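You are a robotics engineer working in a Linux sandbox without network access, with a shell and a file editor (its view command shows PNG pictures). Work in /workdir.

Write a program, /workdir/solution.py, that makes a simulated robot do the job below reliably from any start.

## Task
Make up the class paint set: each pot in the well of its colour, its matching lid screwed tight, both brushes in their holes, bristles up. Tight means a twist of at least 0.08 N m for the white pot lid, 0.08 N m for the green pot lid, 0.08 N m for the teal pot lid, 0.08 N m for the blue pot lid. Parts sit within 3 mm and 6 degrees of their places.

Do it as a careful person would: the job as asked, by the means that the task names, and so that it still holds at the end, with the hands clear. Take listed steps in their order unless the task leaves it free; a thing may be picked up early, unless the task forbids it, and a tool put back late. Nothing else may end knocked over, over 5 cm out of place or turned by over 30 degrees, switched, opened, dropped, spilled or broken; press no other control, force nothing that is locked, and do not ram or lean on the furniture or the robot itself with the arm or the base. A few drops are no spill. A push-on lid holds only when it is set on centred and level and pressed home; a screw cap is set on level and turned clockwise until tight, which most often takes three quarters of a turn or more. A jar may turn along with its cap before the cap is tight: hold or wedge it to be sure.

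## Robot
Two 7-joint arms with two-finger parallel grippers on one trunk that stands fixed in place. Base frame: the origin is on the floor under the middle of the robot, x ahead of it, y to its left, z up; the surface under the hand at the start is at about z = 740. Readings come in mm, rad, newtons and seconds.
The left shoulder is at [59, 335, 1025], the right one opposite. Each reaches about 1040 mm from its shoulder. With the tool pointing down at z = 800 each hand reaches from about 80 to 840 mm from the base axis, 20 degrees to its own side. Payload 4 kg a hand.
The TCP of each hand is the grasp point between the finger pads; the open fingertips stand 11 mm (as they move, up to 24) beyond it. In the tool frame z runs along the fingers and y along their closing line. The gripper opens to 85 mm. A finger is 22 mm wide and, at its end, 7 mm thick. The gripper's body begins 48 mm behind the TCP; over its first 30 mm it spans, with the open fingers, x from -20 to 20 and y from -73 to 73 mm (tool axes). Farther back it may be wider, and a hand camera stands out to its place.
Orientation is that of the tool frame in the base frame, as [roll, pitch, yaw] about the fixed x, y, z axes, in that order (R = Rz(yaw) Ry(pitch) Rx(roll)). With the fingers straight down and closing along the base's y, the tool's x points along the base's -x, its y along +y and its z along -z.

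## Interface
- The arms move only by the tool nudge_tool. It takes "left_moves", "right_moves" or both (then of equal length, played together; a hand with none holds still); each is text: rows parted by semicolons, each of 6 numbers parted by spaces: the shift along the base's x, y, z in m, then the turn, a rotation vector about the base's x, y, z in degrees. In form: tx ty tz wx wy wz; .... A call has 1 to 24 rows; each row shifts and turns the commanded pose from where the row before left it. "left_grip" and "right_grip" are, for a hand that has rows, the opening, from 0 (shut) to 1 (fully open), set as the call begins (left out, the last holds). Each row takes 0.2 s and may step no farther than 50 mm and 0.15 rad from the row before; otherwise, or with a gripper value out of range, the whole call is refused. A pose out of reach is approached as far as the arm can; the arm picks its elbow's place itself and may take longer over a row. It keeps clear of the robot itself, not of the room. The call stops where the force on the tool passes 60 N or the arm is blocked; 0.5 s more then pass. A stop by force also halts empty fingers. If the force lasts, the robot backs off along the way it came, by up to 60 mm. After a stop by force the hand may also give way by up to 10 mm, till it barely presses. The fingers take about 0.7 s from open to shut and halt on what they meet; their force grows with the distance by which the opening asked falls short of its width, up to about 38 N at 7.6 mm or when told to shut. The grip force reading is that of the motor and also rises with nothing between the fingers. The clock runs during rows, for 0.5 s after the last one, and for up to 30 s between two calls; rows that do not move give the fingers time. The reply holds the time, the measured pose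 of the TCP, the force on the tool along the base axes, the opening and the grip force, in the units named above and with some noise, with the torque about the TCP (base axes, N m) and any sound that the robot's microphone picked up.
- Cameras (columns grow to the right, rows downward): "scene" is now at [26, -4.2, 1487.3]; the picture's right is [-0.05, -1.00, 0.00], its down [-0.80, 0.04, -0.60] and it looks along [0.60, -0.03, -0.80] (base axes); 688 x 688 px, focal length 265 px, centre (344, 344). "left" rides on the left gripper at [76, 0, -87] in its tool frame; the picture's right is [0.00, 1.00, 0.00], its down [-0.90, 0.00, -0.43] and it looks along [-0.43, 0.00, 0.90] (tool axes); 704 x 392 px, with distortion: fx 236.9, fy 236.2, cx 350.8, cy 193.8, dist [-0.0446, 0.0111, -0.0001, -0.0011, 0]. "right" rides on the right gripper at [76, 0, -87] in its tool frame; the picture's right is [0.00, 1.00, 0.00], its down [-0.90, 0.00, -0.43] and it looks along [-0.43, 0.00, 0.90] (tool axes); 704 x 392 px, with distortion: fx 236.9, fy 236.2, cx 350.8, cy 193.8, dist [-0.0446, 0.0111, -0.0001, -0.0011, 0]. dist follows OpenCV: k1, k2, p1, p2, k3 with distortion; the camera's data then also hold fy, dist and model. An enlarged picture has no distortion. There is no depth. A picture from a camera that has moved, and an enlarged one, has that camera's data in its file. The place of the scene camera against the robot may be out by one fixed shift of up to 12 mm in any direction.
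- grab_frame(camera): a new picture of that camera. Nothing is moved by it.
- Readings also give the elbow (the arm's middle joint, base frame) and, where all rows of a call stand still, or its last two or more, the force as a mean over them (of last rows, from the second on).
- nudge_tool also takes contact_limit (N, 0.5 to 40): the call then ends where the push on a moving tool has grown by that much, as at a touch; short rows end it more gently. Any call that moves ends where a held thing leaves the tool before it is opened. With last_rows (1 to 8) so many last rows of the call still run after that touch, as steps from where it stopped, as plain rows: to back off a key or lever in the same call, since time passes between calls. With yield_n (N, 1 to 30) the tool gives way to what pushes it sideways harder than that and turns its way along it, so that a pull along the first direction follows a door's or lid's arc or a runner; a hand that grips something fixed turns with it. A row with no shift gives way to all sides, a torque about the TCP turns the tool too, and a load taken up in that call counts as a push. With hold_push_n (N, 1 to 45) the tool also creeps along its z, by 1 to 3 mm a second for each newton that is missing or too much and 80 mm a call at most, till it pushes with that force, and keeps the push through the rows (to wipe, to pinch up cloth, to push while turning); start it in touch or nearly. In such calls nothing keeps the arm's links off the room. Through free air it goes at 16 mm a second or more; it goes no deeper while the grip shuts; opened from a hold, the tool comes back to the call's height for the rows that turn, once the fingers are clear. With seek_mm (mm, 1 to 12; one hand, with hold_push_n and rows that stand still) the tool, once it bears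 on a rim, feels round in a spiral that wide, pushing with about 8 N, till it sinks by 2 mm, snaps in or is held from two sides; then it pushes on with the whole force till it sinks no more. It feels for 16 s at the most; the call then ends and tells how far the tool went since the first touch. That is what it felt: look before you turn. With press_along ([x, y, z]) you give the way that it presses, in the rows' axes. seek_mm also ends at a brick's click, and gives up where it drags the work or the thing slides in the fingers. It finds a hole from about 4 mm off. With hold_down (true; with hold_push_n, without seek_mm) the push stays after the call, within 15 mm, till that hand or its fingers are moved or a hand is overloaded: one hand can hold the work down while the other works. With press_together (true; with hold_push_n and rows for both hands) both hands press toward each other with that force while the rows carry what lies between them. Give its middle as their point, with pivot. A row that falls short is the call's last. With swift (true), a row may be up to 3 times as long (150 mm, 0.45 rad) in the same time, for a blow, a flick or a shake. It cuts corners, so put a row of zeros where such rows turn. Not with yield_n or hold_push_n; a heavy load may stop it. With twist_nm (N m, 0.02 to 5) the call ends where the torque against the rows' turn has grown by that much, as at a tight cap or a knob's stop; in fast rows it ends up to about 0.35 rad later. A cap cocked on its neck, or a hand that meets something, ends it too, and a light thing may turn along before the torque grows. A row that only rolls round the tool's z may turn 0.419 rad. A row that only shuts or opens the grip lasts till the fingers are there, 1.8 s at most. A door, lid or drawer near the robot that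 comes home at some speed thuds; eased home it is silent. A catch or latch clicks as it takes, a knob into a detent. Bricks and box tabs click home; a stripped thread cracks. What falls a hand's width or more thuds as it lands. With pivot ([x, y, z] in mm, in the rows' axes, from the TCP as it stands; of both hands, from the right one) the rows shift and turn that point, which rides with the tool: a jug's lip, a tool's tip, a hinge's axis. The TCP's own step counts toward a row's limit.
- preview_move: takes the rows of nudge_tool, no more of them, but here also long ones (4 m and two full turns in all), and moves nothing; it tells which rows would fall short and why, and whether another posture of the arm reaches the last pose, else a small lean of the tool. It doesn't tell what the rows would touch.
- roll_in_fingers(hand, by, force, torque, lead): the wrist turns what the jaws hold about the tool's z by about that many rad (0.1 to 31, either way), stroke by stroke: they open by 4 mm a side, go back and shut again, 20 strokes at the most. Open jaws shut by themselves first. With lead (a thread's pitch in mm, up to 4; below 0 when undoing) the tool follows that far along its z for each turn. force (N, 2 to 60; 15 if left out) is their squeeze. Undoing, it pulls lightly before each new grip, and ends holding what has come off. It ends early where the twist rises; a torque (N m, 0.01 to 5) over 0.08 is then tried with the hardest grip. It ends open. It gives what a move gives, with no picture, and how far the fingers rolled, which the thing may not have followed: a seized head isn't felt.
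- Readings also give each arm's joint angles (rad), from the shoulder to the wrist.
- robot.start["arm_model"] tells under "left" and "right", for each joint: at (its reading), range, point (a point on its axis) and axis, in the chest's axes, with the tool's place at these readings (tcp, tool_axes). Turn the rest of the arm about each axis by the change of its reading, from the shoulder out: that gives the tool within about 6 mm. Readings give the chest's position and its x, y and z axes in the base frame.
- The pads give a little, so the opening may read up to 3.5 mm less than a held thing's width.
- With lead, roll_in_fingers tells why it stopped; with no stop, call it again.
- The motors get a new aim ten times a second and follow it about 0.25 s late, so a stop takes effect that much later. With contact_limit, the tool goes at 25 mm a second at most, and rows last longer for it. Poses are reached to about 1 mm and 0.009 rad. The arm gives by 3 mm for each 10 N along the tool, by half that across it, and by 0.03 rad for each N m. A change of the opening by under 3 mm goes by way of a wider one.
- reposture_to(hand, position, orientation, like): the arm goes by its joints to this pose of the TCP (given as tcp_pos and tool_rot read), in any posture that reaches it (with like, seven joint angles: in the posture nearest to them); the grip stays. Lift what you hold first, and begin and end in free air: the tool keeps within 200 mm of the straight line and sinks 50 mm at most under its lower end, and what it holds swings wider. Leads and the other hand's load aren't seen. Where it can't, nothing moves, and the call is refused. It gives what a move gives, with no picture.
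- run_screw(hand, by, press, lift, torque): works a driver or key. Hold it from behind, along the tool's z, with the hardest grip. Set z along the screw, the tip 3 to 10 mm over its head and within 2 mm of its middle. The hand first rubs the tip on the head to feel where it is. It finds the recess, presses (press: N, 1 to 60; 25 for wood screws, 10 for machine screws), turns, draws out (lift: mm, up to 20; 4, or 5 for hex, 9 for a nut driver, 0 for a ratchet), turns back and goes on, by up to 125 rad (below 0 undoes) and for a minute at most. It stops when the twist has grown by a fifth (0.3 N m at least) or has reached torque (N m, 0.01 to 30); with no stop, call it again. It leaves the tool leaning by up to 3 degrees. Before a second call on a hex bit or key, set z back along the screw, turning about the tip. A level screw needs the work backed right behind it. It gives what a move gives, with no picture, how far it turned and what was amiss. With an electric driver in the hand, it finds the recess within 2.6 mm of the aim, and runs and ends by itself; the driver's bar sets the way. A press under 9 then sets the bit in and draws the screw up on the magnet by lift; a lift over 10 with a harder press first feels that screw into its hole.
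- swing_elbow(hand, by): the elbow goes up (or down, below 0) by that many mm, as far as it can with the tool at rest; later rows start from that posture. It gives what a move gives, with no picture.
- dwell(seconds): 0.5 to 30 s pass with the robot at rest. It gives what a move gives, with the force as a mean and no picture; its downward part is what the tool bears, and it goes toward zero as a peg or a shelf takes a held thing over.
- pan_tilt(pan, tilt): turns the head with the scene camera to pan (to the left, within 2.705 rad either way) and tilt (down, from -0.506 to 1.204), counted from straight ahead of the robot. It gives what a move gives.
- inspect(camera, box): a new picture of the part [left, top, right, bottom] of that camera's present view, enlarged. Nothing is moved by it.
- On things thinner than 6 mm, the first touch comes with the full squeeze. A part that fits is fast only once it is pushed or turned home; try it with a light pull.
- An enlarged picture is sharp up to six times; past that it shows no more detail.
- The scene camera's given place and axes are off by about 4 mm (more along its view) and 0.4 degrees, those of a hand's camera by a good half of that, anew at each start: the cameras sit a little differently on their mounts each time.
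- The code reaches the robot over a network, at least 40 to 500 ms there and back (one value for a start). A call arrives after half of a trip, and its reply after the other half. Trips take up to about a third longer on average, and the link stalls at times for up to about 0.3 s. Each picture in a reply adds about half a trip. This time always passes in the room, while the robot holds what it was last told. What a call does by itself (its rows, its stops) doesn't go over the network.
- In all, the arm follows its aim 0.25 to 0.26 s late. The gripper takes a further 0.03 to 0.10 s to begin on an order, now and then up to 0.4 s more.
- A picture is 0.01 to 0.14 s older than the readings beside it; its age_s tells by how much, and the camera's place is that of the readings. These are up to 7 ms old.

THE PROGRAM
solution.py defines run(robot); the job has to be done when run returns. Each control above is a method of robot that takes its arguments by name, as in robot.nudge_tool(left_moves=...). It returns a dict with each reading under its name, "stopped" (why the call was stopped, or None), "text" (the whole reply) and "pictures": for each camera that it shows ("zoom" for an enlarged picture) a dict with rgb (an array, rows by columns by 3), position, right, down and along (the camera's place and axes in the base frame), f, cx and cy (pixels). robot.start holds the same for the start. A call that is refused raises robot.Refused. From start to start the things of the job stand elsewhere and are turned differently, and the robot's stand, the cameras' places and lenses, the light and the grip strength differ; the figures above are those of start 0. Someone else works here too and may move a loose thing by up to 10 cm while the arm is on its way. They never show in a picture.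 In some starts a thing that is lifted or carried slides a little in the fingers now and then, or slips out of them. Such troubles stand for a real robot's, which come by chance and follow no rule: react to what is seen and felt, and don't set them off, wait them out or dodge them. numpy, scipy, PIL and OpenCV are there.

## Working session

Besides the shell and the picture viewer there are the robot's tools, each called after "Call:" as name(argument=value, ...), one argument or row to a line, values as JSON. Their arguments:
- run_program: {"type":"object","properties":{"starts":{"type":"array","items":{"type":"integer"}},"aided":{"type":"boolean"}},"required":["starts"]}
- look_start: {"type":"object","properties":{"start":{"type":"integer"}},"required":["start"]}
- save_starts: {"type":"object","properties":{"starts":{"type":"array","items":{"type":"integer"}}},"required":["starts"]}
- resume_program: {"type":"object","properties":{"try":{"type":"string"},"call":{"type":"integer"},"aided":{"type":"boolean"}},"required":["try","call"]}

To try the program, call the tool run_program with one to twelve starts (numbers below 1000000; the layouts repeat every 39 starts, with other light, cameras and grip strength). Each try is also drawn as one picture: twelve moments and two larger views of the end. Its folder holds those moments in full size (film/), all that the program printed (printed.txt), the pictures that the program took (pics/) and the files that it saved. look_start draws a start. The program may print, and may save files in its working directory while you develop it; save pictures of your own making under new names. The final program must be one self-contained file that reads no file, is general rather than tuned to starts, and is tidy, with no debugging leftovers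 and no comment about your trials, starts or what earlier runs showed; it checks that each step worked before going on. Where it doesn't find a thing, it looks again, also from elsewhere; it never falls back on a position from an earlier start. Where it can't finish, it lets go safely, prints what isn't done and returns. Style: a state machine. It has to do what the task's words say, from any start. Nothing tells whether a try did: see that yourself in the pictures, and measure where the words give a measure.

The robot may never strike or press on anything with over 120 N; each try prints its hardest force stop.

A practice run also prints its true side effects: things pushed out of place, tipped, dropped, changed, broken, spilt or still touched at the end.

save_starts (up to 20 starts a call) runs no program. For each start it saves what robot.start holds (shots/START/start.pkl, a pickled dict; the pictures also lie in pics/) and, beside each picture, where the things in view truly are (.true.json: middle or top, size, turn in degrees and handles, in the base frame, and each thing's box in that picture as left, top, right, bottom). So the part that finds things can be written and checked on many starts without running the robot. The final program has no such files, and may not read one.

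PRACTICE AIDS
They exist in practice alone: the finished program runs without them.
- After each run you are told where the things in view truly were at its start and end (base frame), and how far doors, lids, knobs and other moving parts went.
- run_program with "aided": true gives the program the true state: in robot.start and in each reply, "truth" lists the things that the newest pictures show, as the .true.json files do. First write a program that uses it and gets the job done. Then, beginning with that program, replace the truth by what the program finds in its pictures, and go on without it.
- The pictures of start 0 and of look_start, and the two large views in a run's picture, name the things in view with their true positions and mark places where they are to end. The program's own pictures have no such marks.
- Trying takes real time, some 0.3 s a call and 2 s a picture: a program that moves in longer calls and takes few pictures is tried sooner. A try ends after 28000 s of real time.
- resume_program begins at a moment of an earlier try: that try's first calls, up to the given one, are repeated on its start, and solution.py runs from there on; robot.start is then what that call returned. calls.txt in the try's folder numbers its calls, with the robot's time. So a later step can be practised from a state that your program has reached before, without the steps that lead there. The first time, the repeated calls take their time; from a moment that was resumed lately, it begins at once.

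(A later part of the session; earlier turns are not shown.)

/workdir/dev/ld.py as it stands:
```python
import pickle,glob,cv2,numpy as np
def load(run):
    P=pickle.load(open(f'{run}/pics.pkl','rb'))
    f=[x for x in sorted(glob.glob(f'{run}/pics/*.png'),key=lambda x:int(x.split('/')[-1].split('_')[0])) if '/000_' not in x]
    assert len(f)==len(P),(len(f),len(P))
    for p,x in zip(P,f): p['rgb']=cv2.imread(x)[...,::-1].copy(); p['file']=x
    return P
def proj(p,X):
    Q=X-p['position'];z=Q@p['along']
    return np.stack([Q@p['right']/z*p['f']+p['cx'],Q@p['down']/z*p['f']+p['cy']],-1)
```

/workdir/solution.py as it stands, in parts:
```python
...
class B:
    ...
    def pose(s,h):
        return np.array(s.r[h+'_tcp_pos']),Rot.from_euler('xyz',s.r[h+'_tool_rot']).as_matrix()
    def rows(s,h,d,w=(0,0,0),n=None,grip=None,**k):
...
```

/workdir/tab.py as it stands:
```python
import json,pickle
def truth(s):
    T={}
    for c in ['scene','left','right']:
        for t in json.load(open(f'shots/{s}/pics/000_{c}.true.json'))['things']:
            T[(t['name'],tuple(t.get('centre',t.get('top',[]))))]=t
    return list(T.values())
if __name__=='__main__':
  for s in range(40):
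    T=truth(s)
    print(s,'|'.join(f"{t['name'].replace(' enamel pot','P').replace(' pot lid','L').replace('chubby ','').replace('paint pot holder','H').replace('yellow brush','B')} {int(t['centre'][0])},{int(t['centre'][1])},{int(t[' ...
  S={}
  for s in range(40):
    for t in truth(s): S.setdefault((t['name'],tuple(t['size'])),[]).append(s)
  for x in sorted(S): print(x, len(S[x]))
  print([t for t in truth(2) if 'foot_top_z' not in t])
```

```bash
cd /workdir; cat > dev/m0.py <<'E'
import numpy as np, pickle, time
from scipy.spatial.transform import Rotation
UP=np.array([0.,0,1])
def unit(v): return v/(np.linalg.norm(v,axis=-1,keepdims=True)+1e-12)
def turn(v): return Rotation.from_rotvec(v).as_matrix()
def frame(R,p):
    T=np.eye(4);T[:3,:3]=R;T[:3,3]=p;return T
def axes(x,z):
    z=unit(np.asarray(z,float));x=unit(x-z*np.dot(x,z));return np.column_stack([x,np.cross(z,x),z])
LOG=[]
class Arm:
    def __init__(s,robot,side):
        s.robot,s.side=robot,side; s.sign=1 if side=='left' else -1
        s.shoulder=np.array([60,330*s.sign,1025.]); s.read(robot.start); s.aim=s.pose.copy()
    def read(s,r):
        s.r=r; s.pose=frame(Rotation.from_euler('xyz',r[s.side+'_tool_rot']).as_matrix(),r[s.side+'_tcp_pos']); s.q=np.array(r[s.side+'_joint angles'])
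    def forearm(s,p,z):
        w=p-309.5*z-s.shoulder;d=min(np.linalg.norm(w),734);u=unit(w);n=unit(UP-u*u[2])
        c=(d*d+314.4**2-420.8**2)/(2*d*314.4)
        return u*c-n*np.sqrt(max(1-c*c,0))
    def roll(s,T):
        f=s.forearm(T[:3,3],T[:3,2]); return np.arctan2(-f@T[:3,1],f@T[:3,0])
    def at(s,p,z=-UP,roll=0.):
        p=np.array(p,float);z=unit(np.array(z,float))
        return frame(axes(s.forearm(p,z),z)@turn([0,0,roll]),p)
    def legs(s,A,B):
        a,b=s.roll(A),s.roll(B);n=int(abs(b-a)/1.2)+1
        return [s.at(A[:3,3]*(1-t)+B[:3,3]*t,A[:3,2]*(1-t)+B[:3,2]*t,a+(b-a)*t) for t in np.arange(1,n)/n]+[B]
    def go(s,B,grip=None,step=45,**k):
        P=s.legs(s.aim,B);rows=[]
        for A,C in zip([s.aim]+P,P):
            d=C[:3,3]-A[:3,3];w=Rotation.from_matrix(C[:3,:3]@A[:3,:3].T).as_rotvec()
            n=int(max(np.linalg.norm(d)/step,np.linalg.norm(w)/.145))+1
            rows+=[np.r_[d/n/1000,np.degrees(w/n)]]*n
        rows.append(np.zeros(6))
        for i in range(0,len(rows),24):
            a={s.side+'_moves':'; '.join(' '.join('%.6f'%x for x in r) for r in rows[i:i+24])}
            if grip is not None: a[s.side+'_grip']=grip/85
            q0=s.q
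            s.read(s.robot.nudge_tool(**a,**k))
            LOG.append((s.side,q0,rows[i:i+24],s.q,s.pose,B))
            if s.r['stopped'] or 'out of reach' in s.r['text']:
                print(s.side,'short',s.r['stopped'],[v for k,v in s.r.items() if 'reach' in k],B[:3,3]); s.aim=s.pose.copy(); return False
        s.aim=B.copy(); return True
    def park(s): s.go(s.at([330,480*s.sign,1040]))
    def over(s,X,side,z=960):
        out=unit((X-s.shoulder)*[1,1,0]);p=X+np.cross(UP,out)*side-out*50;p[2]=z
        v=(p-s.shoulder)*[1,1,0];d=np.linalg.norm(v)
        lean=np.arcsin(max(d-660,0)/309.5)
        return s.at(p,unit(v)*np.sin(lean)-UP*np.cos(lean))
PICS=[]
def zoom(robot,arm,P,times,tag=''):
    cam=arm.side if arm else 'scene'
    c=robot.start['pictures'][cam];H,W=c['rgb'].shape[:2]
    if cam=='scene': pos=c['position'];A=np.array([c['right'],c['down'],c['along']])
    else:
        R=arm.pose[:3,:3];pos=arm.pose[:3,3]+R@[76,0,-87];A=np.array([[0,1,0],[-.902,0,-.4316],[-.4316,0,.902]])@R.T
    q=A@(np.array(P)-pos);u=c['f']*q[0]/q[2]+c['cx'];v=c['f']*q[1]/q[2]+c['cy'];h=H/2/times;w=W/2/times
    u=np.clip(u,w,W-w);v=np.clip(v,h,H-h)
    r=robot.inspect(camera=cam,box=[int(round(x)) for x in (u-w,v-h,u+w,v+h)])
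    p=dict(r['pictures']['zoom']);p.update(cam=cam,tag=tag,truth=r.get('truth'),tool=arm.pose.copy() if arm else None,opening=arm.r[cam+'_opening'] if arm else None);PICS.append(p);return p
def save():
    pickle.dump([{k:v for k,v in p.items() if k!='rgb'} for p in PICS],open('pics.pkl','wb'));pickle.dump(LOG,open('log.pkl','wb'))
E
cat > dev/collect.py <<'E'
def run(robot):
    t0=time.time()
    L,R=Arm(robot,'left'),Arm(robot,'right')
    L.park();R.park()
    f=robot.start['pictures']['scene']['f'];T={}
    for y in [400,0,-400]:
        for t in zoom(robot,None,[590,y,750],1250/f,'survey')['truth']: T[t['name'],tuple(t['centre'])]=t
    T=list(T.values())
    H=np.array([t for t in T if 'holder' in t['name']][0]['centre'])+[0,0,14]
    for a in (L,R):
        out=unit((H-a.shoulder)*[1,1,0]);tan=np.cross(UP,out);d=np.linalg.norm((H-a.shoulder)[:2])
        c=H-out*max(d-620,30);c[2]=960
        for roll,side in [(-1.5,1),(0,0),(1.5,-1)]:
            a.go(a.at(c+tan*side*20,-UP+tan*side*.12,roll)); zoom(robot,a,H,1.6,'holder')
        for t in sorted(T,key=lambda t:t['centre'][1]*a.sign):
            if ('enamel' in t['name'] if a is L else ('pot lid' in t['name'] or 'brush' in t['name'])):
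                X=np.array(t['centre'])
                for side in (-80*a.sign,80*a.sign):
                    a.go(a.over(X,side)); zoom(robot,a,X,2.2 if 'brush' in t['name'] else 3.5,t['name'])['target']=t
        a.park()
    save(); print(L.q,R.q,round(time.time()-t0))
E
cat dev/m0.py > solution.py; cat >> solution.py <<'E'
def run(robot):
    L,R=Arm(robot,'left'),Arm(robot,'right')
    L.park();R.park();print(L.q,R.q)
    C=robot.start['pictures']['scene']['position'];p=np.array([600,-100,980.]);v=unit(p-C)
    z=unit(-UP+v*v[2]*.5)
    for x,ops in [(v,[85,50,34,12]),(np.cross(UP,v),[34])]:
        for o in ops:
            R.go(frame(axes(x,z),p-[100,0,0]),grip=o);R.go(R.aim); zoom(robot,None,R.pose[:3,3]-z*90,5,'tool')['tool']=R.pose.copy()
    R.park();print(R.q)
    save()
E
```

```text
(no output)
```

Call:
run_program(
  starts=[21],
)

```text
start 21: the program ran to its end; ended at 38 s after 20 calls; force stops 0; side effects: none; picture: runs/008_start21/film.png
truly, at the start (base frame, mm): paint pot holder middle [595.0, 25.0, 754.0], turned -87.0 degrees; white enamel pot middle [471.0, 100.0, 766.0], turned 133.0 degrees; green enamel pot middle [443.0, 345.0, 758.0], turned -170.0 degrees; teal enamel pot middle [638.0, 375.0, 778.0], turned 4.0 degrees; blue enamel pot middle [743.0, 469.0, 758.0], turned -145.0 degrees; chubby yellow brush middle [656.0, -318.0, 821.0], turned -93.0 degrees; chubby yellow brush middle [659.0, -248.0, 821.0], turned -93.0 degrees; white pot lid middle [602.0, -195.0, 764.0], turned -155.0 degrees; green pot lid middle [540.0, -361.0, 764.0], turned 146.0 degrees; teal pot lid middle [719.0, -19.0, 746.0], turned 130.0 degrees; blue pot lid middle [442.0, -23.0, 746.0], turned 148.0 degrees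; lid board middle [578.0, -285.0, 749.0], turned -93.0 degrees; pot board middle [607.0, 323.0, 746.0], turned -93.0 degrees
truly, at the end (base frame, mm): paint pot holder middle [595.0, 25.0, 754.0], turned -87.0 degrees; white enamel pot middle [471.0, 100.0, 766.0], turned 133.0 degrees; green enamel pot middle [443.0, 345.0, 758.0], turned -170.0 degrees; teal enamel pot middle [638.0, 375.0, 778.0], turned 4.0 degrees; blue enamel pot middle [743.0, 469.0, 758.0], turned -145.0 degrees; chubby yellow brush middle [656.0, -318.0, 821.0], turned -93.0 degrees; chubby yellow brush middle [659.0, -248.0, 821.0], turned -93.0 degrees; white pot lid middle [602.0, -195.0, 764.0], turned -155.0 degrees; green pot lid middle [540.0, -361.0, 764.0], turned 146.0 degrees; teal pot lid middle [719.0, -19.0, 746.0], turned 130.0 degrees; blue pot lid middle [442.0, -23.0, 746.0], turned 148.0 degrees; lid board middle [578.0, -285.0, 749.0], turned -93.0 degrees; pot board middle [607.0, 323.0, 746.0], turned -93.0 degrees
[-0.38   0.021  0.133  1.857 -0.003  1.267  0.007] [-0.771  0.033 -0.267  1.855  0.007  1.253  0.   ]
[-1.049  0.049 -0.565  1.838  0.028  1.262 -0.035]
```

```bash
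cd /workdir; python3 - <<'E'
import sys;sys.path.insert(0,'dev')
from ld import *
P=load(sorted(glob.glob('runs/*'))[-1])
ims=[]
for i,p in enumerate(P):
    if i==0: continue
    T=p['tool']
    lo,hi=(-110,110) if i==4 else (-80,80)
    U,V=np.meshgrid(np.arange(lo,hi,.4),np.arange(-210,40,.4))
    X=T[:3,3]+U[...,None]*T[:3,0 if i==4 else 1]+V[...,None]*T[:3,2]
    uv=proj(p,X).astype('f4')
    im=cv2.remap(p['rgb'],uv[...,0],uv[...,1],cv2.INTER_CUBIC)
    im=(255*(im/255.)**.6).astype('u1')
    for u in range(lo,hi,10):
        for v in range(-210,40,10): cv2.circle(im,(int((u-lo)*2.5),int((v+210)*2.5)),1 if u%50 or v%50 else 3,(255,0,0),-1)
    ims.append(im)
cv2.imwrite('v/m.png',np.hstack(ims)[...,::-1])
E
```

```text
(no output)
```

View /workdir/v/m.png

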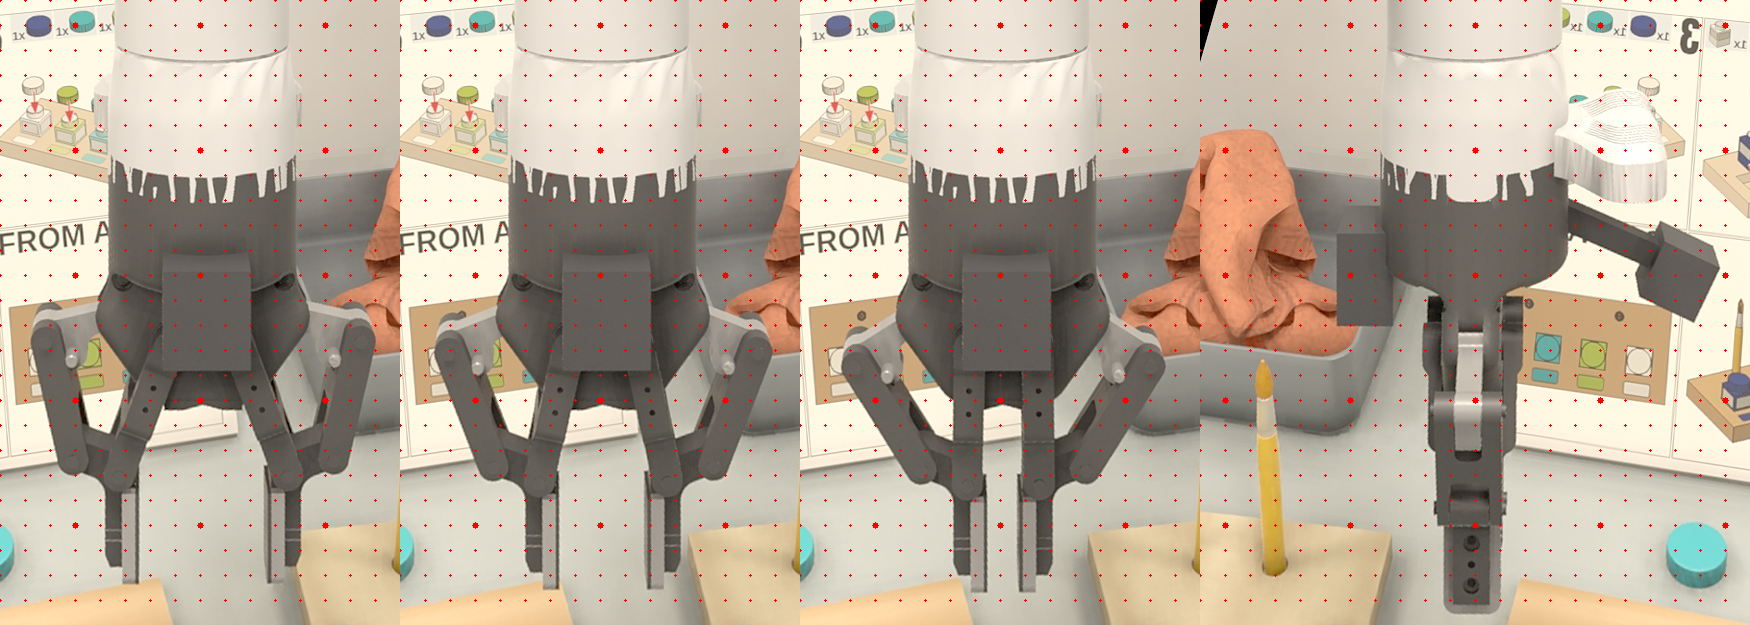

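```bash
cd /workdir
cat dev/m0.py dev/collect.py > solution.py
```

```text
(no output)
```

Call:
run_program(
  starts=[7,10,14,20,21,27,31,34,36,22,35,29],
  aided=true,
)

```text
start 7: the program ran to its end; ended at 79 s after 61 calls; force stops 0; side effects: none; picture: runs/009_start7/film.png
truly, at the start (base frame, mm): paint pot holder middle [520.0, -2.0, 754.0], turned 149.0 degrees; white enamel pot middle [785.0, 111.0, 758.0], turned 27.0 degrees; green enamel pot middle [549.0, 286.0, 778.0], turned -36.0 degrees; teal enamel pot middle [563.0, 343.0, 778.0], turned 91.0 degrees; blue enamel pot middle [489.0, 201.0, 758.0], turned -89.0 degrees; chubby yellow brush middle [702.0, -353.0, 821.0], turned -89.0 degrees; chubby yellow brush middle [701.0, -283.0, 821.0], turned -89.0 degrees; white pot lid middle [656.0, -279.0, 764.0], turned -104.0 degrees; green pot lid middle [635.0, -444.0, 757.0], turned 10.0 degrees; teal pot lid middle [685.0, -395.0, 764.0], turned 18.0 degrees; blue pot lid middle [515.0, -428.0, 756.0], turned 142.0 degrees; lid board middle [622.0, -325.0, 749.0], turned -89.0 degrees; pot board middle [658.0, 255.0, 746.0], turned -90.0 degrees
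truly, at the end (base frame, mm): paint pot holder middle [520.0, -2.0, 754.0], turned 149.0 degrees; white enamel pot middle [785.0, 111.0, 758.0], turned 27.0 degrees; green enamel pot middle [549.0, 286.0, 778.0], turned -36.0 degrees; teal enamel pot middle [563.0, 343.0, 778.0], turned 91.0 degrees; blue enamel pot middle [489.0, 201.0, 758.0], turned -89.0 degrees; chubby yellow brush middle [702.0, -353.0, 821.0], turned -89.0 degrees; chubby yellow brush middle [701.0, -283.0, 821.0], turned -89.0 degrees; white pot lid middle [656.0, -279.0, 764.0], turned -104.0 degrees; green pot lid middle [635.0, -444.0, 757.0], turned 10.0 degrees; teal pot lid middle [685.0, -395.0, 764.0], turned 18.0 degrees; blue pot lid middle [515.0, -428.0, 756.0], turned 142.0 degrees; lid board middle [622.0, -325.0, 749.0], turned -89.0 degrees
[-0.684  0.035 -0.171  1.855  0.002  1.251  0.005] [-1.073  0.044 -0.581  1.841  0.024  1.262 -0.021] 57

start 10: the program ran to its end; ended at 82 s after 61 calls; force stops 0; side effects: none; picture: runs/009_start10/film.png
truly, at the start (base frame, mm): paint pot holder middle [645.0, 63.0, 754.0], turned -89.0 degrees; white enamel pot middle [657.0, 419.0, 778.0], turned -113.0 degrees; green enamel pot middle [754.0, 159.0, 766.0], turned -149.0 degrees; teal enamel pot middle [591.0, 484.0, 766.0], turned -14.0 degrees; blue enamel pot middle [534.0, 80.0, 766.0], turned 57.0 degrees; chubby yellow brush middle [698.0, -252.0, 821.0], turned -99.0 degrees; chubby yellow brush middle [708.0, -183.0, 821.0], turned -99.0 degrees; white pot lid middle [737.0, -266.0, 757.0], turned 83.0 degrees; green pot lid middle [692.0, -141.0, 764.0], turned 5.0 degrees; teal pot lid middle [698.0, -344.0, 746.0], turned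 -85.0 degrees; blue pot lid middle [500.0, 4.0, 746.0], turned -156.0 degrees; lid board middle [623.0, -211.0, 749.0], turned -99.0 degrees; pot board middle [651.0, 337.0, 746.0], turned -90.0 degrees
truly, at the end (base frame, mm): paint pot holder middle [645.0, 63.0, 754.0], turned -89.0 degrees; white enamel pot middle [657.0, 419.0, 778.0], turned -113.0 degrees; green enamel pot middle [754.0, 159.0, 766.0], turned -149.0 degrees; teal enamel pot middle [591.0, 484.0, 766.0], turned -14.0 degrees; blue enamel pot middle [534.0, 80.0, 766.0], turned 57.0 degrees; chubby yellow brush middle [698.0, -252.0, 821.0], turned -99.0 degrees; chubby yellow brush middle [708.0, -183.0, 821.0], turned -99.0 degrees; white pot lid middle [737.0, -266.0, 757.0], turned 83.0 degrees; green pot lid middle [692.0, -141.0, 764.0], turned 5.0 degrees; teal pot lid middle [698.0, -344.0, 746.0], turned -85.0 degrees; blue pot lid middle [500.0, 4.0, 746.0], turned -156.0 degrees
[ 0.962  0.218  1.742  1.883 -0.222  1.304  0.335] [-0.901  0.035 -0.405  1.862  0.012  1.248 -0.012] 62

start 14: the program ran to its end; ended at 79 s after 61 calls; force stops 0; side effects: none; picture: runs/009_start14/film.png
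truly, at the start (base frame, mm): paint pot holder middle [578.0, -24.0, 754.0], turned 172.0 degrees; white enamel pot middle [478.0, 349.0, 772.0], turned 129.0 degrees; green enamel pot middle [685.0, 158.0, 766.0], turned 171.0 degrees; teal enamel pot middle [456.0, 311.0, 758.0], turned -126.0 degrees; blue enamel pot middle [564.0, 404.0, 778.0], turned 36.0 degrees; chubby yellow brush middle [657.0, -329.0, 821.0], turned -98.0 degrees; chubby yellow brush middle [666.0, -260.0, 821.0], turned -98.0 degrees; white pot lid middle [485.0, -418.0, 746.0], turned 90.0 degrees; green pot lid middle [623.0, -150.0, 746.0], turned 70.0 degrees; teal pot lid middle [517.0, -237.0, 764.0], turned 146.0 degrees; blue pot lid middle [613.0, 111.0, 746.0], turned -33.0 degrees; lid board middle [582.0, -289.0, 749.0], turned -98.0 degrees; pot board middle [608.0, 305.0, 746.0], turned -90.0 degrees; orange t-shirt middle [867.0, -359.0, 781.0], its own corners (two of the hem, then the upper outer ends) [[849.0, -390.0, 745.0], [855.0, -331.0, 746.0], [838.0, -263.0, 745.0], [902.0, -422.0, 745.0]], the middle of its top edge [860.0, -325.0, 802.0], 16% lying open
truly, at the end (base frame, mm): paint pot holder middle [578.0, -24.0, 754.0], turned 172.0 degrees; white enamel pot middle [478.0, 349.0, 772.0], turned 129.0 degrees; green enamel pot middle [685.0, 158.0, 766.0], turned 171.0 degrees; teal enamel pot middle [456.0, 311.0, 758.0], turned -126.0 degrees; blue enamel pot middle [564.0, 404.0, 778.0], turned 36.0 degrees; chubby yellow brush middle [657.0, -329.0, 821.0], turned -98.0 degrees; chubby yellow brush middle [666.0, -260.0, 821.0], turned -98.0 degrees; white pot lid middle [485.0, -418.0, 746.0], turned 90.0 degrees; green pot lid middle [623.0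, -150.0, 746.0], turned 70.0 degrees; teal pot lid middle [517.0, -237.0, 764.0], turned 146.0 degrees; blue pot lid middle [613.0, 111.0, 746.0], turned -33.0 degrees; lid board middle [582.0, -289.0, 749.0], turned -98.0 degrees; pot board middle [608.0, 305.0, 746.0], turned -90.0 degrees
[-0.717  0.024 -0.215  1.864  0.005  1.253 -0.005] [-0.517  0.023 -0.012  1.861  0.002  1.26  -0.002] 56

start 20: the program ran to its end; ended at 71 s after 60 calls; force stops 0; side effects: none; picture: runs/009_start20/film.png
truly, at the start (base frame, mm): paint pot holder middle [472.0, 87.0, 754.0], turned 176.0 degrees; white enamel pot middle [641.0, 312.0, 778.0], turned -4.0 degrees; green enamel pot middle [712.0, 148.0, 766.0], turned 110.0 degrees; teal enamel pot middle [743.0, 303.0, 770.0], turned 13.0 degrees; blue enamel pot middle [585.0, 438.0, 766.0], turned 97.0 degrees; chubby yellow brush middle [688.0, -295.0, 821.0], turned -90.0 degrees; chubby yellow brush middle [688.0, -225.0, 821.0], turned -90.0 degrees; white pot lid middle [719.0, -362.0, 756.0], turned -109.0 degrees; green pot lid middle [601.0, -154.0, 756.0], turned -107.0 degrees; teal pot lid middle [551.0, -80.0, 746.0], turned 8.0 degrees; blue pot lid middle [599.0, -408.0, 746.0], turned 57.0 degrees; pot board middle [608.0, 305.0, 746.0], turned -90.0 degrees
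truly, at the end (base frame, mm): paint pot holder middle [472.0, 87.0, 754.0], turned 176.0 degrees; white enamel pot middle [641.0, 312.0, 778.0], turned -4.0 degrees; green enamel pot middle [712.0, 148.0, 766.0], turned 110.0 degrees; teal enamel pot middle [743.0, 303.0, 770.0], turned 13.0 degrees; blue enamel pot middle [585.0, 438.0, 766.0], turned 97.0 degrees; chubby yellow brush middle [688.0, -295.0, 821.0], turned -90.0 degrees; chubby yellow brush middle [688.0, -225.0, 821.0], turned -90.0 degrees; white pot lid middle [719.0, -362.0, 756.0], turned -109.0 degrees; green pot lid middle [601.0, -154.0, 756.0], turned -107.0 degrees; teal pot lid middle [551.0, -80.0, 746.0], turned 8.0 degrees; blue pot lid middle [599.0, -408.0, 746.0], turned 57.0 degrees; pot board middle [608.0, 305.0, 746.0], turned -90.0 degrees
[-1.649  0.134 -1.251  1.841  0.136  1.26  -0.152] [-0.731  0.023 -0.223  1.862  0.007  1.251 -0.003] 58

start 21: the program ran to its end; ended at 96 s after 61 calls; force stops 0; side effects: none; picture: runs/009_start21/film.png
truly, at the start (base frame, mm): paint pot holder middle [595.0, 25.0, 754.0], turned -87.0 degrees; white enamel pot middle [471.0, 100.0, 766.0], turned 133.0 degrees; green enamel pot middle [443.0, 345.0, 758.0], turned -170.0 degrees; teal enamel pot middle [638.0, 375.0, 778.0], turned 4.0 degrees; blue enamel pot middle [743.0, 469.0, 758.0], turned -145.0 degrees; chubby yellow brush middle [656.0, -318.0, 821.0], turned -93.0 degrees; chubby yellow brush middle [659.0, -248.0, 821.0], turned -93.0 degrees; white pot lid middle [602.0, -195.0, 764.0], turned -155.0 degrees; green pot lid middle [540.0, -361.0, 764.0], turned 146.0 degrees; teal pot lid middle [719.0, -19.0, 746.0], turned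 130.0 degrees; blue pot lid middle [442.0, -23.0, 746.0], turned 148.0 degrees; lid board middle [578.0, -285.0, 749.0], turned -93.0 degrees; pot board middle [607.0, 323.0, 746.0], turned -93.0 degrees
truly, at the end (base frame, mm): paint pot holder middle [595.0, 25.0, 754.0], turned -87.0 degrees; white enamel pot middle [471.0, 100.0, 766.0], turned 133.0 degrees; green enamel pot middle [443.0, 345.0, 758.0], turned -170.0 degrees; teal enamel pot middle [638.0, 375.0, 778.0], turned 4.0 degrees; blue enamel pot middle [743.0, 469.0, 758.0], turned -145.0 degrees; chubby yellow brush middle [656.0, -318.0, 821.0], turned -93.0 degrees; chubby yellow brush middle [659.0, -248.0, 821.0], turned -93.0 degrees; white pot lid middle [602.0, -195.0, 764.0], turned -155.0 degrees; green pot lid middle [540.0, -361.0, 764.0], turned 146.0 degrees; teal pot lid middle [719.0, -19.0, 746.0], turned 130.0 degrees; blue pot lid middle [442.0, -23.0, 746.0], turned 148.0 degrees; lid board middle [578.0, -285.0, 749.0], turned -93.0 degrees; pot board middle [607.0, 323.0, 746.0], turned -93.0 degrees
[-0.656  0.03  -0.147  1.85   0.005  1.265  0.003] [-0.702  0.026 -0.208  1.85   0.007  1.264 -0.014] 62

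start 27: the program ran to its end; ended at 91 s after 61 calls; force stops 0; side effects: none; picture: runs/009_start27/film.png
truly, at the start (base frame, mm): paint pot holder middle [640.0, -93.0, 754.0], turned -87.0 degrees; white enamel pot middle [682.0, 241.0, 778.0], turned 22.0 degrees; green enamel pot middle [526.0, 60.0, 766.0], turned 143.0 degrees; teal enamel pot middle [797.0, 92.0, 758.0], turned 64.0 degrees; blue enamel pot middle [570.0, 288.0, 778.0], turned 170.0 degrees; chubby yellow brush middle [741.0, -413.0, 821.0], turned -97.0 degrees; chubby yellow brush middle [750.0, -343.0, 821.0], turned -97.0 degrees; white pot lid middle [589.0, -476.0, 756.0], turned 153.0 degrees; green pot lid middle [503.0, -243.0, 746.0], turned 154.0 degrees; teal pot lid middle [498.0, -398.0, 746.0], turned -60.0 degrees; blue pot lid middle [744.0, -180.0, 746.0], turned 2.0 degrees; pot board middle [669.0, 218.0, 746.0], turned -97.0 degrees
truly, at the end (base frame, mm): paint pot holder middle [640.0, -93.0, 754.0], turned -87.0 degrees; white enamel pot middle [682.0, 241.0, 778.0], turned 22.0 degrees; green enamel pot middle [526.0, 60.0, 766.0], turned 143.0 degrees; teal enamel pot middle [797.0, 92.0, 758.0], turned 64.0 degrees; blue enamel pot middle [570.0, 288.0, 778.0], turned 170.0 degrees; chubby yellow brush middle [741.0, -413.0, 821.0], turned -97.0 degrees; chubby yellow brush middle [750.0, -343.0, 821.0], turned -97.0 degrees; white pot lid middle [589.0, -476.0, 756.0], turned 153.0 degrees; green pot lid middle [503.0, -243.0, 746.0], turned 154.0 degrees; teal pot lid middle [498.0, -398.0, 746.0], turned -60.0 degrees; blue pot lid middle [744.0, -180.0, 746.0], turned 2.0 degrees
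[-0.62   0.028 -0.112  1.859  0.005  1.255  0.   ] [-1.038  0.04  -0.552  1.843  0.026  1.26  -0.03 ] 64

start 31: the program ran to its end; ended at 82 s after 61 calls; force stops 0; side effects: none; picture: runs/009_start31/film.png
truly, at the start (base frame, mm): paint pot holder middle [645.0, -47.0, 754.0], turned 178.0 degrees; white enamel pot middle [745.0, 104.0, 766.0], turned 166.0 degrees; green enamel pot middle [819.0, 322.0, 778.0], turned -84.0 degrees; teal enamel pot middle [548.0, 221.0, 766.0], turned 104.0 degrees; blue enamel pot middle [672.0, 248.0, 778.0], turned 131.0 degrees; chubby yellow brush middle [733.0, -374.0, 821.0], turned -118.0 degrees; chubby yellow brush middle [766.0, -312.0, 821.0], turned -118.0 degrees; white pot lid middle [680.0, -346.0, 764.0], turned 61.0 degrees; green pot lid middle [586.0, -279.0, 764.0], turned 3.0 degrees; teal pot lid middle [742.0, -218.0, 756.0], turned -158.0 degrees; blue pot lid middle [688.0, -189.0, 756.0], turned 151.0 degrees; lid board middle [677.0, -309.0, 749.0], turned -118.0 degrees; pot board middle [712.0, 263.0, 746.0], turned -97.0 degrees
truly, at the end (base frame, mm): paint pot holder middle [645.0, -47.0, 754.0], turned 178.0 degrees; white enamel pot middle [745.0, 104.0, 766.0], turned 166.0 degrees; green enamel pot middle [819.0, 322.0, 778.0], turned -84.0 degrees; teal enamel pot middle [548.0, 221.0, 766.0], turned 104.0 degrees; blue enamel pot middle [672.0, 248.0, 778.0], turned 131.0 degrees; chubby yellow brush middle [733.0, -374.0, 821.0], turned -118.0 degrees; chubby yellow brush middle [766.0, -312.0, 821.0], turned -118.0 degrees; white pot lid middle [680.0, -346.0, 764.0], turned 61.0 degrees; green pot lid middle [586.0, -279.0, 764.0], turned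 3.0 degrees; teal pot lid middle [742.0, -218.0, 756.0], turned -158.0 degrees; blue pot lid middle [688.0, -189.0, 756.0], turned 151.0 degrees
[-0.768  0.026 -0.269  1.838  0.003  1.276 -0.003] [-1.03   0.056 -0.543  1.834  0.033  1.262 -0.031] 61

start 34: the program ran to its end; ended at 91 s after 61 calls; force stops 0; side effects: none; picture: runs/009_start34/film.png
truly, at the start (base frame, mm): paint pot holder middle [598.0, -80.0, 754.0], turned -90.0 degrees; white enamel pot middle [672.0, 81.0, 770.0], turned -29.0 degrees; green enamel pot middle [713.0, 295.0, 778.0], turned -138.0 degrees; teal enamel pot middle [479.0, -25.0, 766.0], turned 17.0 degrees; blue enamel pot middle [446.0, 98.0, 766.0], turned -21.0 degrees; chubby yellow brush middle [698.0, -399.0, 821.0], turned -94.0 degrees; chubby yellow brush middle [703.0, -329.0, 821.0], turned -94.0 degrees; white pot lid middle [727.0, -67.0, 746.0], turned 94.0 degrees; green pot lid middle [638.0, -307.0, 764.0], turned -19.0 degrees; teal pot lid middle [755.0, -459.0, 758.0], turned -102.0 degrees; blue pot lid middle [446.0, -280.0, 746.0], turned -154.0 degrees; pot board middle [608.0, 205.0, 746.0], turned -90.0 degrees; lid board middle [621.0, -363.0, 749.0], turned -94.0 degrees
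truly, at the end (base frame, mm): paint pot holder middle [598.0, -80.0, 754.0], turned -90.0 degrees; white enamel pot middle [672.0, 81.0, 770.0], turned -29.0 degrees; green enamel pot middle [713.0, 295.0, 778.0], turned -138.0 degrees; teal enamel pot middle [479.0, -25.0, 766.0], turned 17.0 degrees; blue enamel pot middle [446.0, 98.0, 766.0], turned -21.0 degrees; chubby yellow brush middle [698.0, -399.0, 821.0], turned -94.0 degrees; chubby yellow brush middle [703.0, -329.0, 821.0], turned -94.0 degrees; white pot lid middle [727.0, -67.0, 746.0], turned 94.0 degrees; green pot lid middle [638.0, -307.0, 764.0], turned -19.0 degrees; teal pot lid middle [755.0, -459.0, 758.0], turned -102.0 degrees; blue pot lid middle [446.0, -280.0, 746.0], turned -154.0 degrees; lid board middle [621.0, -363.0, 749.0], turned -94.0 degrees
[-0.471  0.023  0.044  1.857 -0.003  1.262  0.01 ] [-0.965  0.031 -0.459  1.847  0.014  1.264  0.002] 61

start 36: the program ran to its end; ended at 74 s after 61 calls; force stops 0; side effects: none; picture: runs/009_start36/film.png
truly, at the start (base frame, mm): paint pot holder middle [541.0, 70.0, 754.0], turned 7.0 degrees; white enamel pot middle [447.0, 259.0, 758.0], turned -12.0 degrees; green enamel pot middle [713.0, 227.0, 778.0], turned -85.0 degrees; teal enamel pot middle [648.0, 173.0, 768.0], turned -175.0 degrees; blue enamel pot middle [637.0, 436.0, 766.0], turned 96.0 degrees; chubby yellow brush middle [692.0, -303.0, 821.0], turned -92.0 degrees; chubby yellow brush middle [695.0, -233.0, 821.0], turned -92.0 degrees; white pot lid middle [665.0, -133.0, 746.0], turned 160.0 degrees; green pot lid middle [601.0, -61.0, 746.0], turned 12.0 degrees; teal pot lid middle [570.0, -236.0, 764.0], turned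 -6.0 degrees; blue pot lid middle [560.0, -415.0, 746.0], turned -31.0 degrees; pot board middle [608.0, 305.0, 746.0], turned -90.0 degrees; lid board middle [613.0, -271.0, 749.0], turned -92.0 degrees; leaflet middle [865.0, 15.0, 873.0], turned -90.0 degrees
truly, at the end (base frame, mm): paint pot holder middle [541.0, 70.0, 754.0], turned 7.0 degrees; white enamel pot middle [447.0, 259.0, 758.0], turned -12.0 degrees; green enamel pot middle [713.0, 227.0, 778.0], turned -85.0 degrees; teal enamel pot middle [648.0, 173.0, 768.0], turned -175.0 degrees; blue enamel pot middle [637.0, 436.0, 766.0], turned 96.0 degrees; chubby yellow brush middle [692.0, -303.0, 821.0], turned -92.0 degrees; chubby yellow brush middle [695.0, -233.0, 821.0], turned -92.0 degrees; white pot lid middle [665.0, -133.0, 746.0], turned 160.0 degrees; green pot lid middle [601.0, -61.0, 746.0], turned 12.0 degrees; teal pot lid middle [570.0, -236.0, 764.0], turned -6.0 degrees; blue pot lid middle [560.0, -415.0, 746.0], turned -31.0 degrees; pot board middle [608.0, 305.0, 746.0], turned -90.0 degrees
[-0.689  0.019 -0.194  1.864  0.007  1.257 -0.016] [-0.691  0.028 -0.178  1.855  0.005  1.26   0.007] 56

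start 22: the program ran to its end; ended at 60 s after 60 calls; force stops 0; side effects: none; picture: runs/009_start22/film.png
truly, at the start (base frame, mm): paint pot holder middle [598.0, 20.0, 754.0], turned -90.0 degrees; white enamel pot middle [689.0, 321.0, 778.0], turned -89.0 degrees; green enamel pot middle [698.0, 381.0, 778.0], turned 76.0 degrees; teal enamel pot middle [598.0, 325.0, 778.0], turned 139.0 degrees; blue enamel pot middle [719.0, -56.0, 766.0], turned 76.0 degrees; chubby yellow brush middle [688.0, -295.0, 821.0], turned -90.0 degrees; chubby yellow brush middle [688.0, -225.0, 821.0], turned -90.0 degrees; white pot lid middle [439.0, 77.0, 746.0], turned 26.0 degrees; green pot lid middle [723.0, -145.0, 746.0], turned 95.0 degrees; teal pot lid middle [613.0, -154.0, 756.0], turned -173.0 degrees; blue pot lid middle [594.0, -395.0, 746.0], turned 59.0 degrees; lid board middle [608.0, -265.0, 749.0], turned -90.0 degrees; pot board middle [608.0, 325.0, 746.0], turned -102.0 degrees; orange t-shirt middle [867.0, -358.0, 781.0], its own corners (two of the hem, then the upper outer ends) [[849.0, -390.0, 745.0], [856.0, -330.0, 746.0], [838.0, -262.0, 745.0], [902.0, -422.0, 745.0]], the middle of its top edge [860.0, -325.0, 802.0], 16% lying open; grey shirt basket middle [863.0, -350.0, 770.0], turned -90.0 degrees; leaflet middle [874.0, 22.0, 873.0], turned -89.0 degrees
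truly, at the end (base frame, mm): paint pot holder middle [598.0, 20.0, 754.0], turned -90.0 degrees; white enamel pot middle [689.0, 321.0, 778.0], turned -89.0 degrees; green enamel pot middle [698.0, 381.0, 778.0], turned 76.0 degrees; teal enamel pot middle [598.0, 325.0, 778.0], turned 139.0 degrees; blue enamel pot middle [719.0, -56.0, 766.0], turned 76.0 degrees; chubby yellow brush middle [688.0, -295.0, 821.0], turned -90.0 degrees; chubby yellow brush middle [688.0, -225.0, 821.0], turned -90.0 degrees; white pot lid middle [439.0, 77.0, 746.0], turned 26.0 degrees; green pot lid middle [723.0, -145.0, 746.0], turned 95.0 degrees; teal pot lid middle [613.0, -154.0, 756.0], turned -173.0 degrees; blue pot lid middle [594.0, -395.0, 746.0], turned 59.0 degrees; lid board middle [608.0, -265.0, 749.0], turned -90.0 degrees; pot board middle [608.0, 325.0, 746.0], turned -102.0 degrees
he shoulder); short by 12.0 mm and 0.122 rad)'] [561.94676297  20.40509255 960.        ]
right short None ['row 1 (row 1: joint 6, 7 at its end (1 is at the shoulder); short by 16.0 mm and 0.122 rad)'] [572.85310088   3.64049314 960.        ]
right short None ['row 1 (row 1: joint 6, 7 at its end (1 is at the shoulder); short by 33.0 mm and 0.105 rad)'] [583.75943879 -13.12410627 960.        ]
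right short None ['row 1 (row 1: joint 6, 7 at its end (1 is at the shoulder); short by 17.0 mm and 0.122 rad)'] [346.37918235  94.9271899  960.        ]
right short None ['row 1 (row 1: joint 6, 7 at its end (1 is at the shoulder); short by 15.0 mm and 0.14 rad)'] [463.47232243 -14.11040245 960.        ]
right short None ['row 1 (row 1: joint 6, 7 at its end (1 is at the shoulder); short by 16.0 mm and 0.122 rad)'] [653.33833776 -81.38197728 960.        ]
right short None ['row 1 (row 1: joint 6, 7 at its end (1 is at the shoulder); short by 16.0 mm and 0.14 rad)'] [ 696.34115741 -235.494785    960.        ]
right short None ['row 1 (row 1: joint 6, 7 at its end (1 is at the shoulder); short by 13.0 mm and 0.122 rad)'] [541.09286018 -92.9314873  960.        ]
right short None ['row 1 (row 1: joint 6, 7 at its end (1 is at the shoulder); short by 10.0 mm and 0.14 rad)'] [ 589.61682513 -245.39599079  960.        ]
right short None ['row 1 (row 1: joint 6, 7 at its end (1 is at the shoulder); short by 14.0 mm and 0.14 rad)'] [ 625.49188835 -154.34070494  960.        ]
right short None ['row 1 (row 1: joint 6, 7 at its end (1 is at the shoulder); short by 12.0 mm and 0.122 rad)'] [ 651.87722191 -312.15012853  960.        ]
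right short None ['row 1 (row 1: joint 6, 7 at its end (1 is at the shoulder); short by 13.0 mm and 0.14 rad)'] [ 633.62578195 -217.90626218  960.        ]
right short None ['row 1 (row 1: joint 6, 7 at its end (1 is at the shoulder); short by 14.0 mm and 0.14 rad)'] [ 642.52916268 -377.65835078  960.        ]
right short None ['row 1 (row 1: joint 6, 7 at its end (1 is at the shoulder); short by 7.0 mm and 0.122 rad)'] [ 554.03282488 -309.54460278  960.        ]
right short None ['row 1 (row 1: joint 6, 7 at its end (1 is at the shoulder); short by 11.0 mm and 0.122 rad)'] [ 534.69986576 -468.37229776  960.        ]
right short None ['row 1 (row 1: joint 6, 7 at its end (1 is at the shoulder); short by 15.0 mm and 0.122 rad)'] [ 330. -480. 1040.]
[-0.915  0.035 -0.414  1.848  0.014  1.255 -0.009] [-0.73   1.26  -2.138  1.712  1.166  2.049  3.065] 53

start 35: the program ran to its end; ended at 79 s after 61 calls; force stops 0; side effects: none; picture: runs/009_start35/film.png
truly, at the start (base frame, mm): paint pot holder middle [575.0, 48.0, 754.0], turned 6.0 degrees; white enamel pot middle [744.0, 389.0, 758.0], turned 83.0 degrees; green enamel pot middle [590.0, 248.0, 778.0], turned 52.0 degrees; teal enamel pot middle [439.0, 222.0, 758.0], turned -106.0 degrees; blue enamel pot middle [526.0, 439.0, 770.0], turned 151.0 degrees; chubby yellow brush middle [688.0, -295.0, 821.0], turned -90.0 degrees; chubby yellow brush middle [688.0, -225.0, 821.0], turned -90.0 degrees; white pot lid middle [536.0, -134.0, 746.0], turned -109.0 degrees; green pot lid middle [557.0, -394.0, 746.0], turned 4.0 degrees; teal pot lid middle [479.0, -179.0, 746.0], turned 58.0 degrees; blue pot lid middle [607.0, -249.0, 764.0], turned -135.0 degrees; lid board middle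 [608.0, -265.0, 749.0], turned -90.0 degrees; pot board middle [606.0, 311.0, 746.0], turned -90.0 degrees; leaflet middle [855.0, 43.0, 873.0], turned -86.0 degrees
truly, at the end (base frame, mm): paint pot holder middle [575.0, 48.0, 754.0], turned 6.0 degrees; white enamel pot middle [744.0, 389.0, 758.0], turned 83.0 degrees; green enamel pot middle [590.0, 248.0, 778.0], turned 52.0 degrees; teal enamel pot middle [439.0, 222.0, 758.0], turned -106.0 degrees; blue enamel pot middle [526.0, 439.0, 770.0], turned 151.0 degrees; chubby yellow brush middle [688.0, -295.0, 821.0], turned -90.0 degrees; chubby yellow brush middle [688.0, -225.0, 821.0], turned -90.0 degrees; white pot lid middle [536.0, -134.0, 746.0], turned -109.0 degrees; green pot lid middle [557.0, -394.0, 746.0], turned 4.0 degrees; teal pot lid middle [479.0, -179.0, 746.0], turned 58.0 degrees; blue pot lid middle [607.0, -249.0, 764.0], turned -135.0 degrees; pot board middle [606.0, 311.0, 746.0], turned -90.0 degrees
[-0.812  0.028 -0.314  1.845  0.009  1.274 -0.014] [-0.483  0.026  0.021  1.855  0.003  1.258 -0.007] 62

start 29: the program ran to its end; ended at 95 s after 60 calls; force stops 0; side effects: none; picture: runs/009_start29/film.png
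truly, at the start (base frame, mm): paint pot holder middle [574.0, -80.0, 754.0], turned -160.0 degrees; white enamel pot middle [675.0, 336.0, 766.0], turned 140.0 degrees; green enamel pot middle [457.0, 306.0, 758.0], turned -42.0 degrees; teal enamel pot middle [570.0, 144.0, 778.0], turned -58.0 degrees; blue enamel pot middle [440.0, 82.0, 758.0], turned -64.0 degrees; chubby yellow brush middle [661.0, -398.0, 821.0], turned -91.0 degrees; chubby yellow brush middle [662.0, -328.0, 821.0], turned -91.0 degrees; white pot lid middle [692.0, -266.0, 756.0], turned -64.0 degrees; green pot lid middle [660.0, -504.0, 746.0], turned 25.0 degrees; teal pot lid middle [478.0, -382.0, 764.0], turned -52.0 degrees; blue pot lid middle [606.0, -380.0, 764.0], turned -158.0 degrees; lid board middle [581.0, -366.0, 749.0], turned -91.0 degrees; pot board middle [608.0, 205.0, 746.0], turned -90.0 degrees
truly, at the end (base frame, mm): paint pot holder middle [574.0, -80.0, 754.0], turned -160.0 degrees; white enamel pot middle [675.0, 336.0, 766.0], turned 140.0 degrees; green enamel pot middle [457.0, 306.0, 758.0], turned -42.0 degrees; teal enamel pot middle [570.0, 144.0, 778.0], turned -58.0 degrees; blue enamel pot middle [440.0, 82.0, 758.0], turned -64.0 degrees; chubby yellow brush middle [661.0, -398.0, 821.0], turned -91.0 degrees; chubby yellow brush middle [662.0, -328.0, 821.0], turned -91.0 degrees; white pot lid middle [692.0, -266.0, 756.0], turned -64.0 degrees; green pot lid middle [660.0, -504.0, 746.0], turned 25.0 degrees; teal pot lid middle [478.0, -382.0, 764.0], turned -52.0 degrees; blue pot lid middle [606.0, -380.0, 764.0], turned -158.0 degrees; lid board middle [581.0, -366.0, 749.0], turned -91.0 degrees
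[-0.555  0.03  -0.049  1.85   0.003  1.262  0.   ] [ 0.185  0.014  0.728  1.869 -0.01   1.262  0.04 ] 66
```

```bash
cd /workdir; tail -n 3 runs/*/printed.txt | tail -40 | cut -c1-200; ls runs
```

```text
[-0.38   0.021  0.133  1.857 -0.003  1.267  0.007] [-0.771  0.033 -0.267  1.855  0.007  1.253  0.   ]
[-1.049  0.049 -0.565  1.838  0.028  1.262 -0.035]

==> runs/009_start10/printed.txt <==
[ 0.962  0.218  1.742  1.883 -0.222  1.304  0.335] [-0.901  0.035 -0.405  1.862  0.012  1.248 -0.012] 62

==> runs/009_start14/printed.txt <==
[-0.717  0.024 -0.215  1.864  0.005  1.253 -0.005] [-0.517  0.023 -0.012  1.861  0.002  1.26  -0.002] 56

==> runs/009_start20/printed.txt <==
[-1.649  0.134 -1.251  1.841  0.136  1.26  -0.152] [-0.731  0.023 -0.223  1.862  0.007  1.251 -0.003] 58

==> runs/009_start21/printed.txt <==
[-0.656  0.03  -0.147  1.85   0.005  1.265  0.003] [-0.702  0.026 -0.208  1.85   0.007  1.264 -0.014] 62

==> runs/009_start22/printed.txt <==
right short None ['row 1 (row 1: joint 6, 7 at its end (1 is at the shoulder); short by 11.0 mm and 0.122 rad)'] [ 534.69986576 -468.37229776  960.        ]
right short None ['row 1 (row 1: joint 6, 7 at its end (1 is at the shoulder); short by 15.0 mm and 0.122 rad)'] [ 330. -480. 1040.]
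[-0.915  0.035 -0.414  1.848  0.014  1.255 -0.009] [-0.73   1.26  -2.138  1.712  1.166  2.049  3.065] 53

==> runs/009_start27/printed.txt <==
[-0.62   0.028 -0.112  1.859  0.005  1.255  0.   ] [-1.038  0.04  -0.552  1.843  0.026  1.26  -0.03 ] 64

==> runs/009_start29/printed.txt <==
[-0.555  0.03  -0.049  1.85   0.003  1.262  0.   ] [ 0.185  0.014  0.728  1.869 -0.01   1.262  0.04 ] 66

==> runs/009_start31/printed.txt <==
[-0.768  0.026 -0.269  1.838  0.003  1.276 -0.003] [-1.03   0.056 -0.543  1.834  0.033  1.262 -0.031] 61

==> runs/009_start34/printed.txt <==
[-0.471  0.023  0.044  1.857 -0.003  1.262  0.01 ] [-0.965  0.031 -0.459  1.847  0.014  1.264  0.002] 61

==> runs/009_start35/printed.txt <==
[-0.812  0.028 -0.314  1.845  0.009  1.274 -0.014] [-0.483  0.026  0.021  1.855  0.003  1.258 -0.007] 62

==> runs/009_start36/printed.txt <==
[-0.689  0.019 -0.194  1.864  0.007  1.257 -0.016] [-0.691  0.028 -0.178  1.855  0.005  1.26   0.007] 56

==> runs/009_start7/printed.txt <==
[-0.684  0.035 -0.171  1.855  0.002  1.251  0.005] [-1.073  0.044 -0.581  1.841  0.024  1.262 -0.021] 57
002_start1
004_start0
005_start23
006_start0
007_start0
008_start21
009_start10
009_start14
009_start20
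009_start21
009_start22
009_start27
009_start29
009_start31
009_start34
009_start35
009_start36
009_start7
```

```bash
cd /workdir
python3 - <<'E'
import sys;sys.path.insert(0,'dev')
from ld import *
rows=[]
for s in [21,27,22]:
    P=load(f'runs/009_start{s}')
    rows.append(np.hstack([p['rgb'][60:620] for p in P[:3]]))
cv2.imwrite('v/m.png',cv2.resize(np.vstack(rows),None,fx=.72,fy=.72,interpolation=cv2.INTER_AREA)[...,::-1])
E
```

```text
(no output)
```

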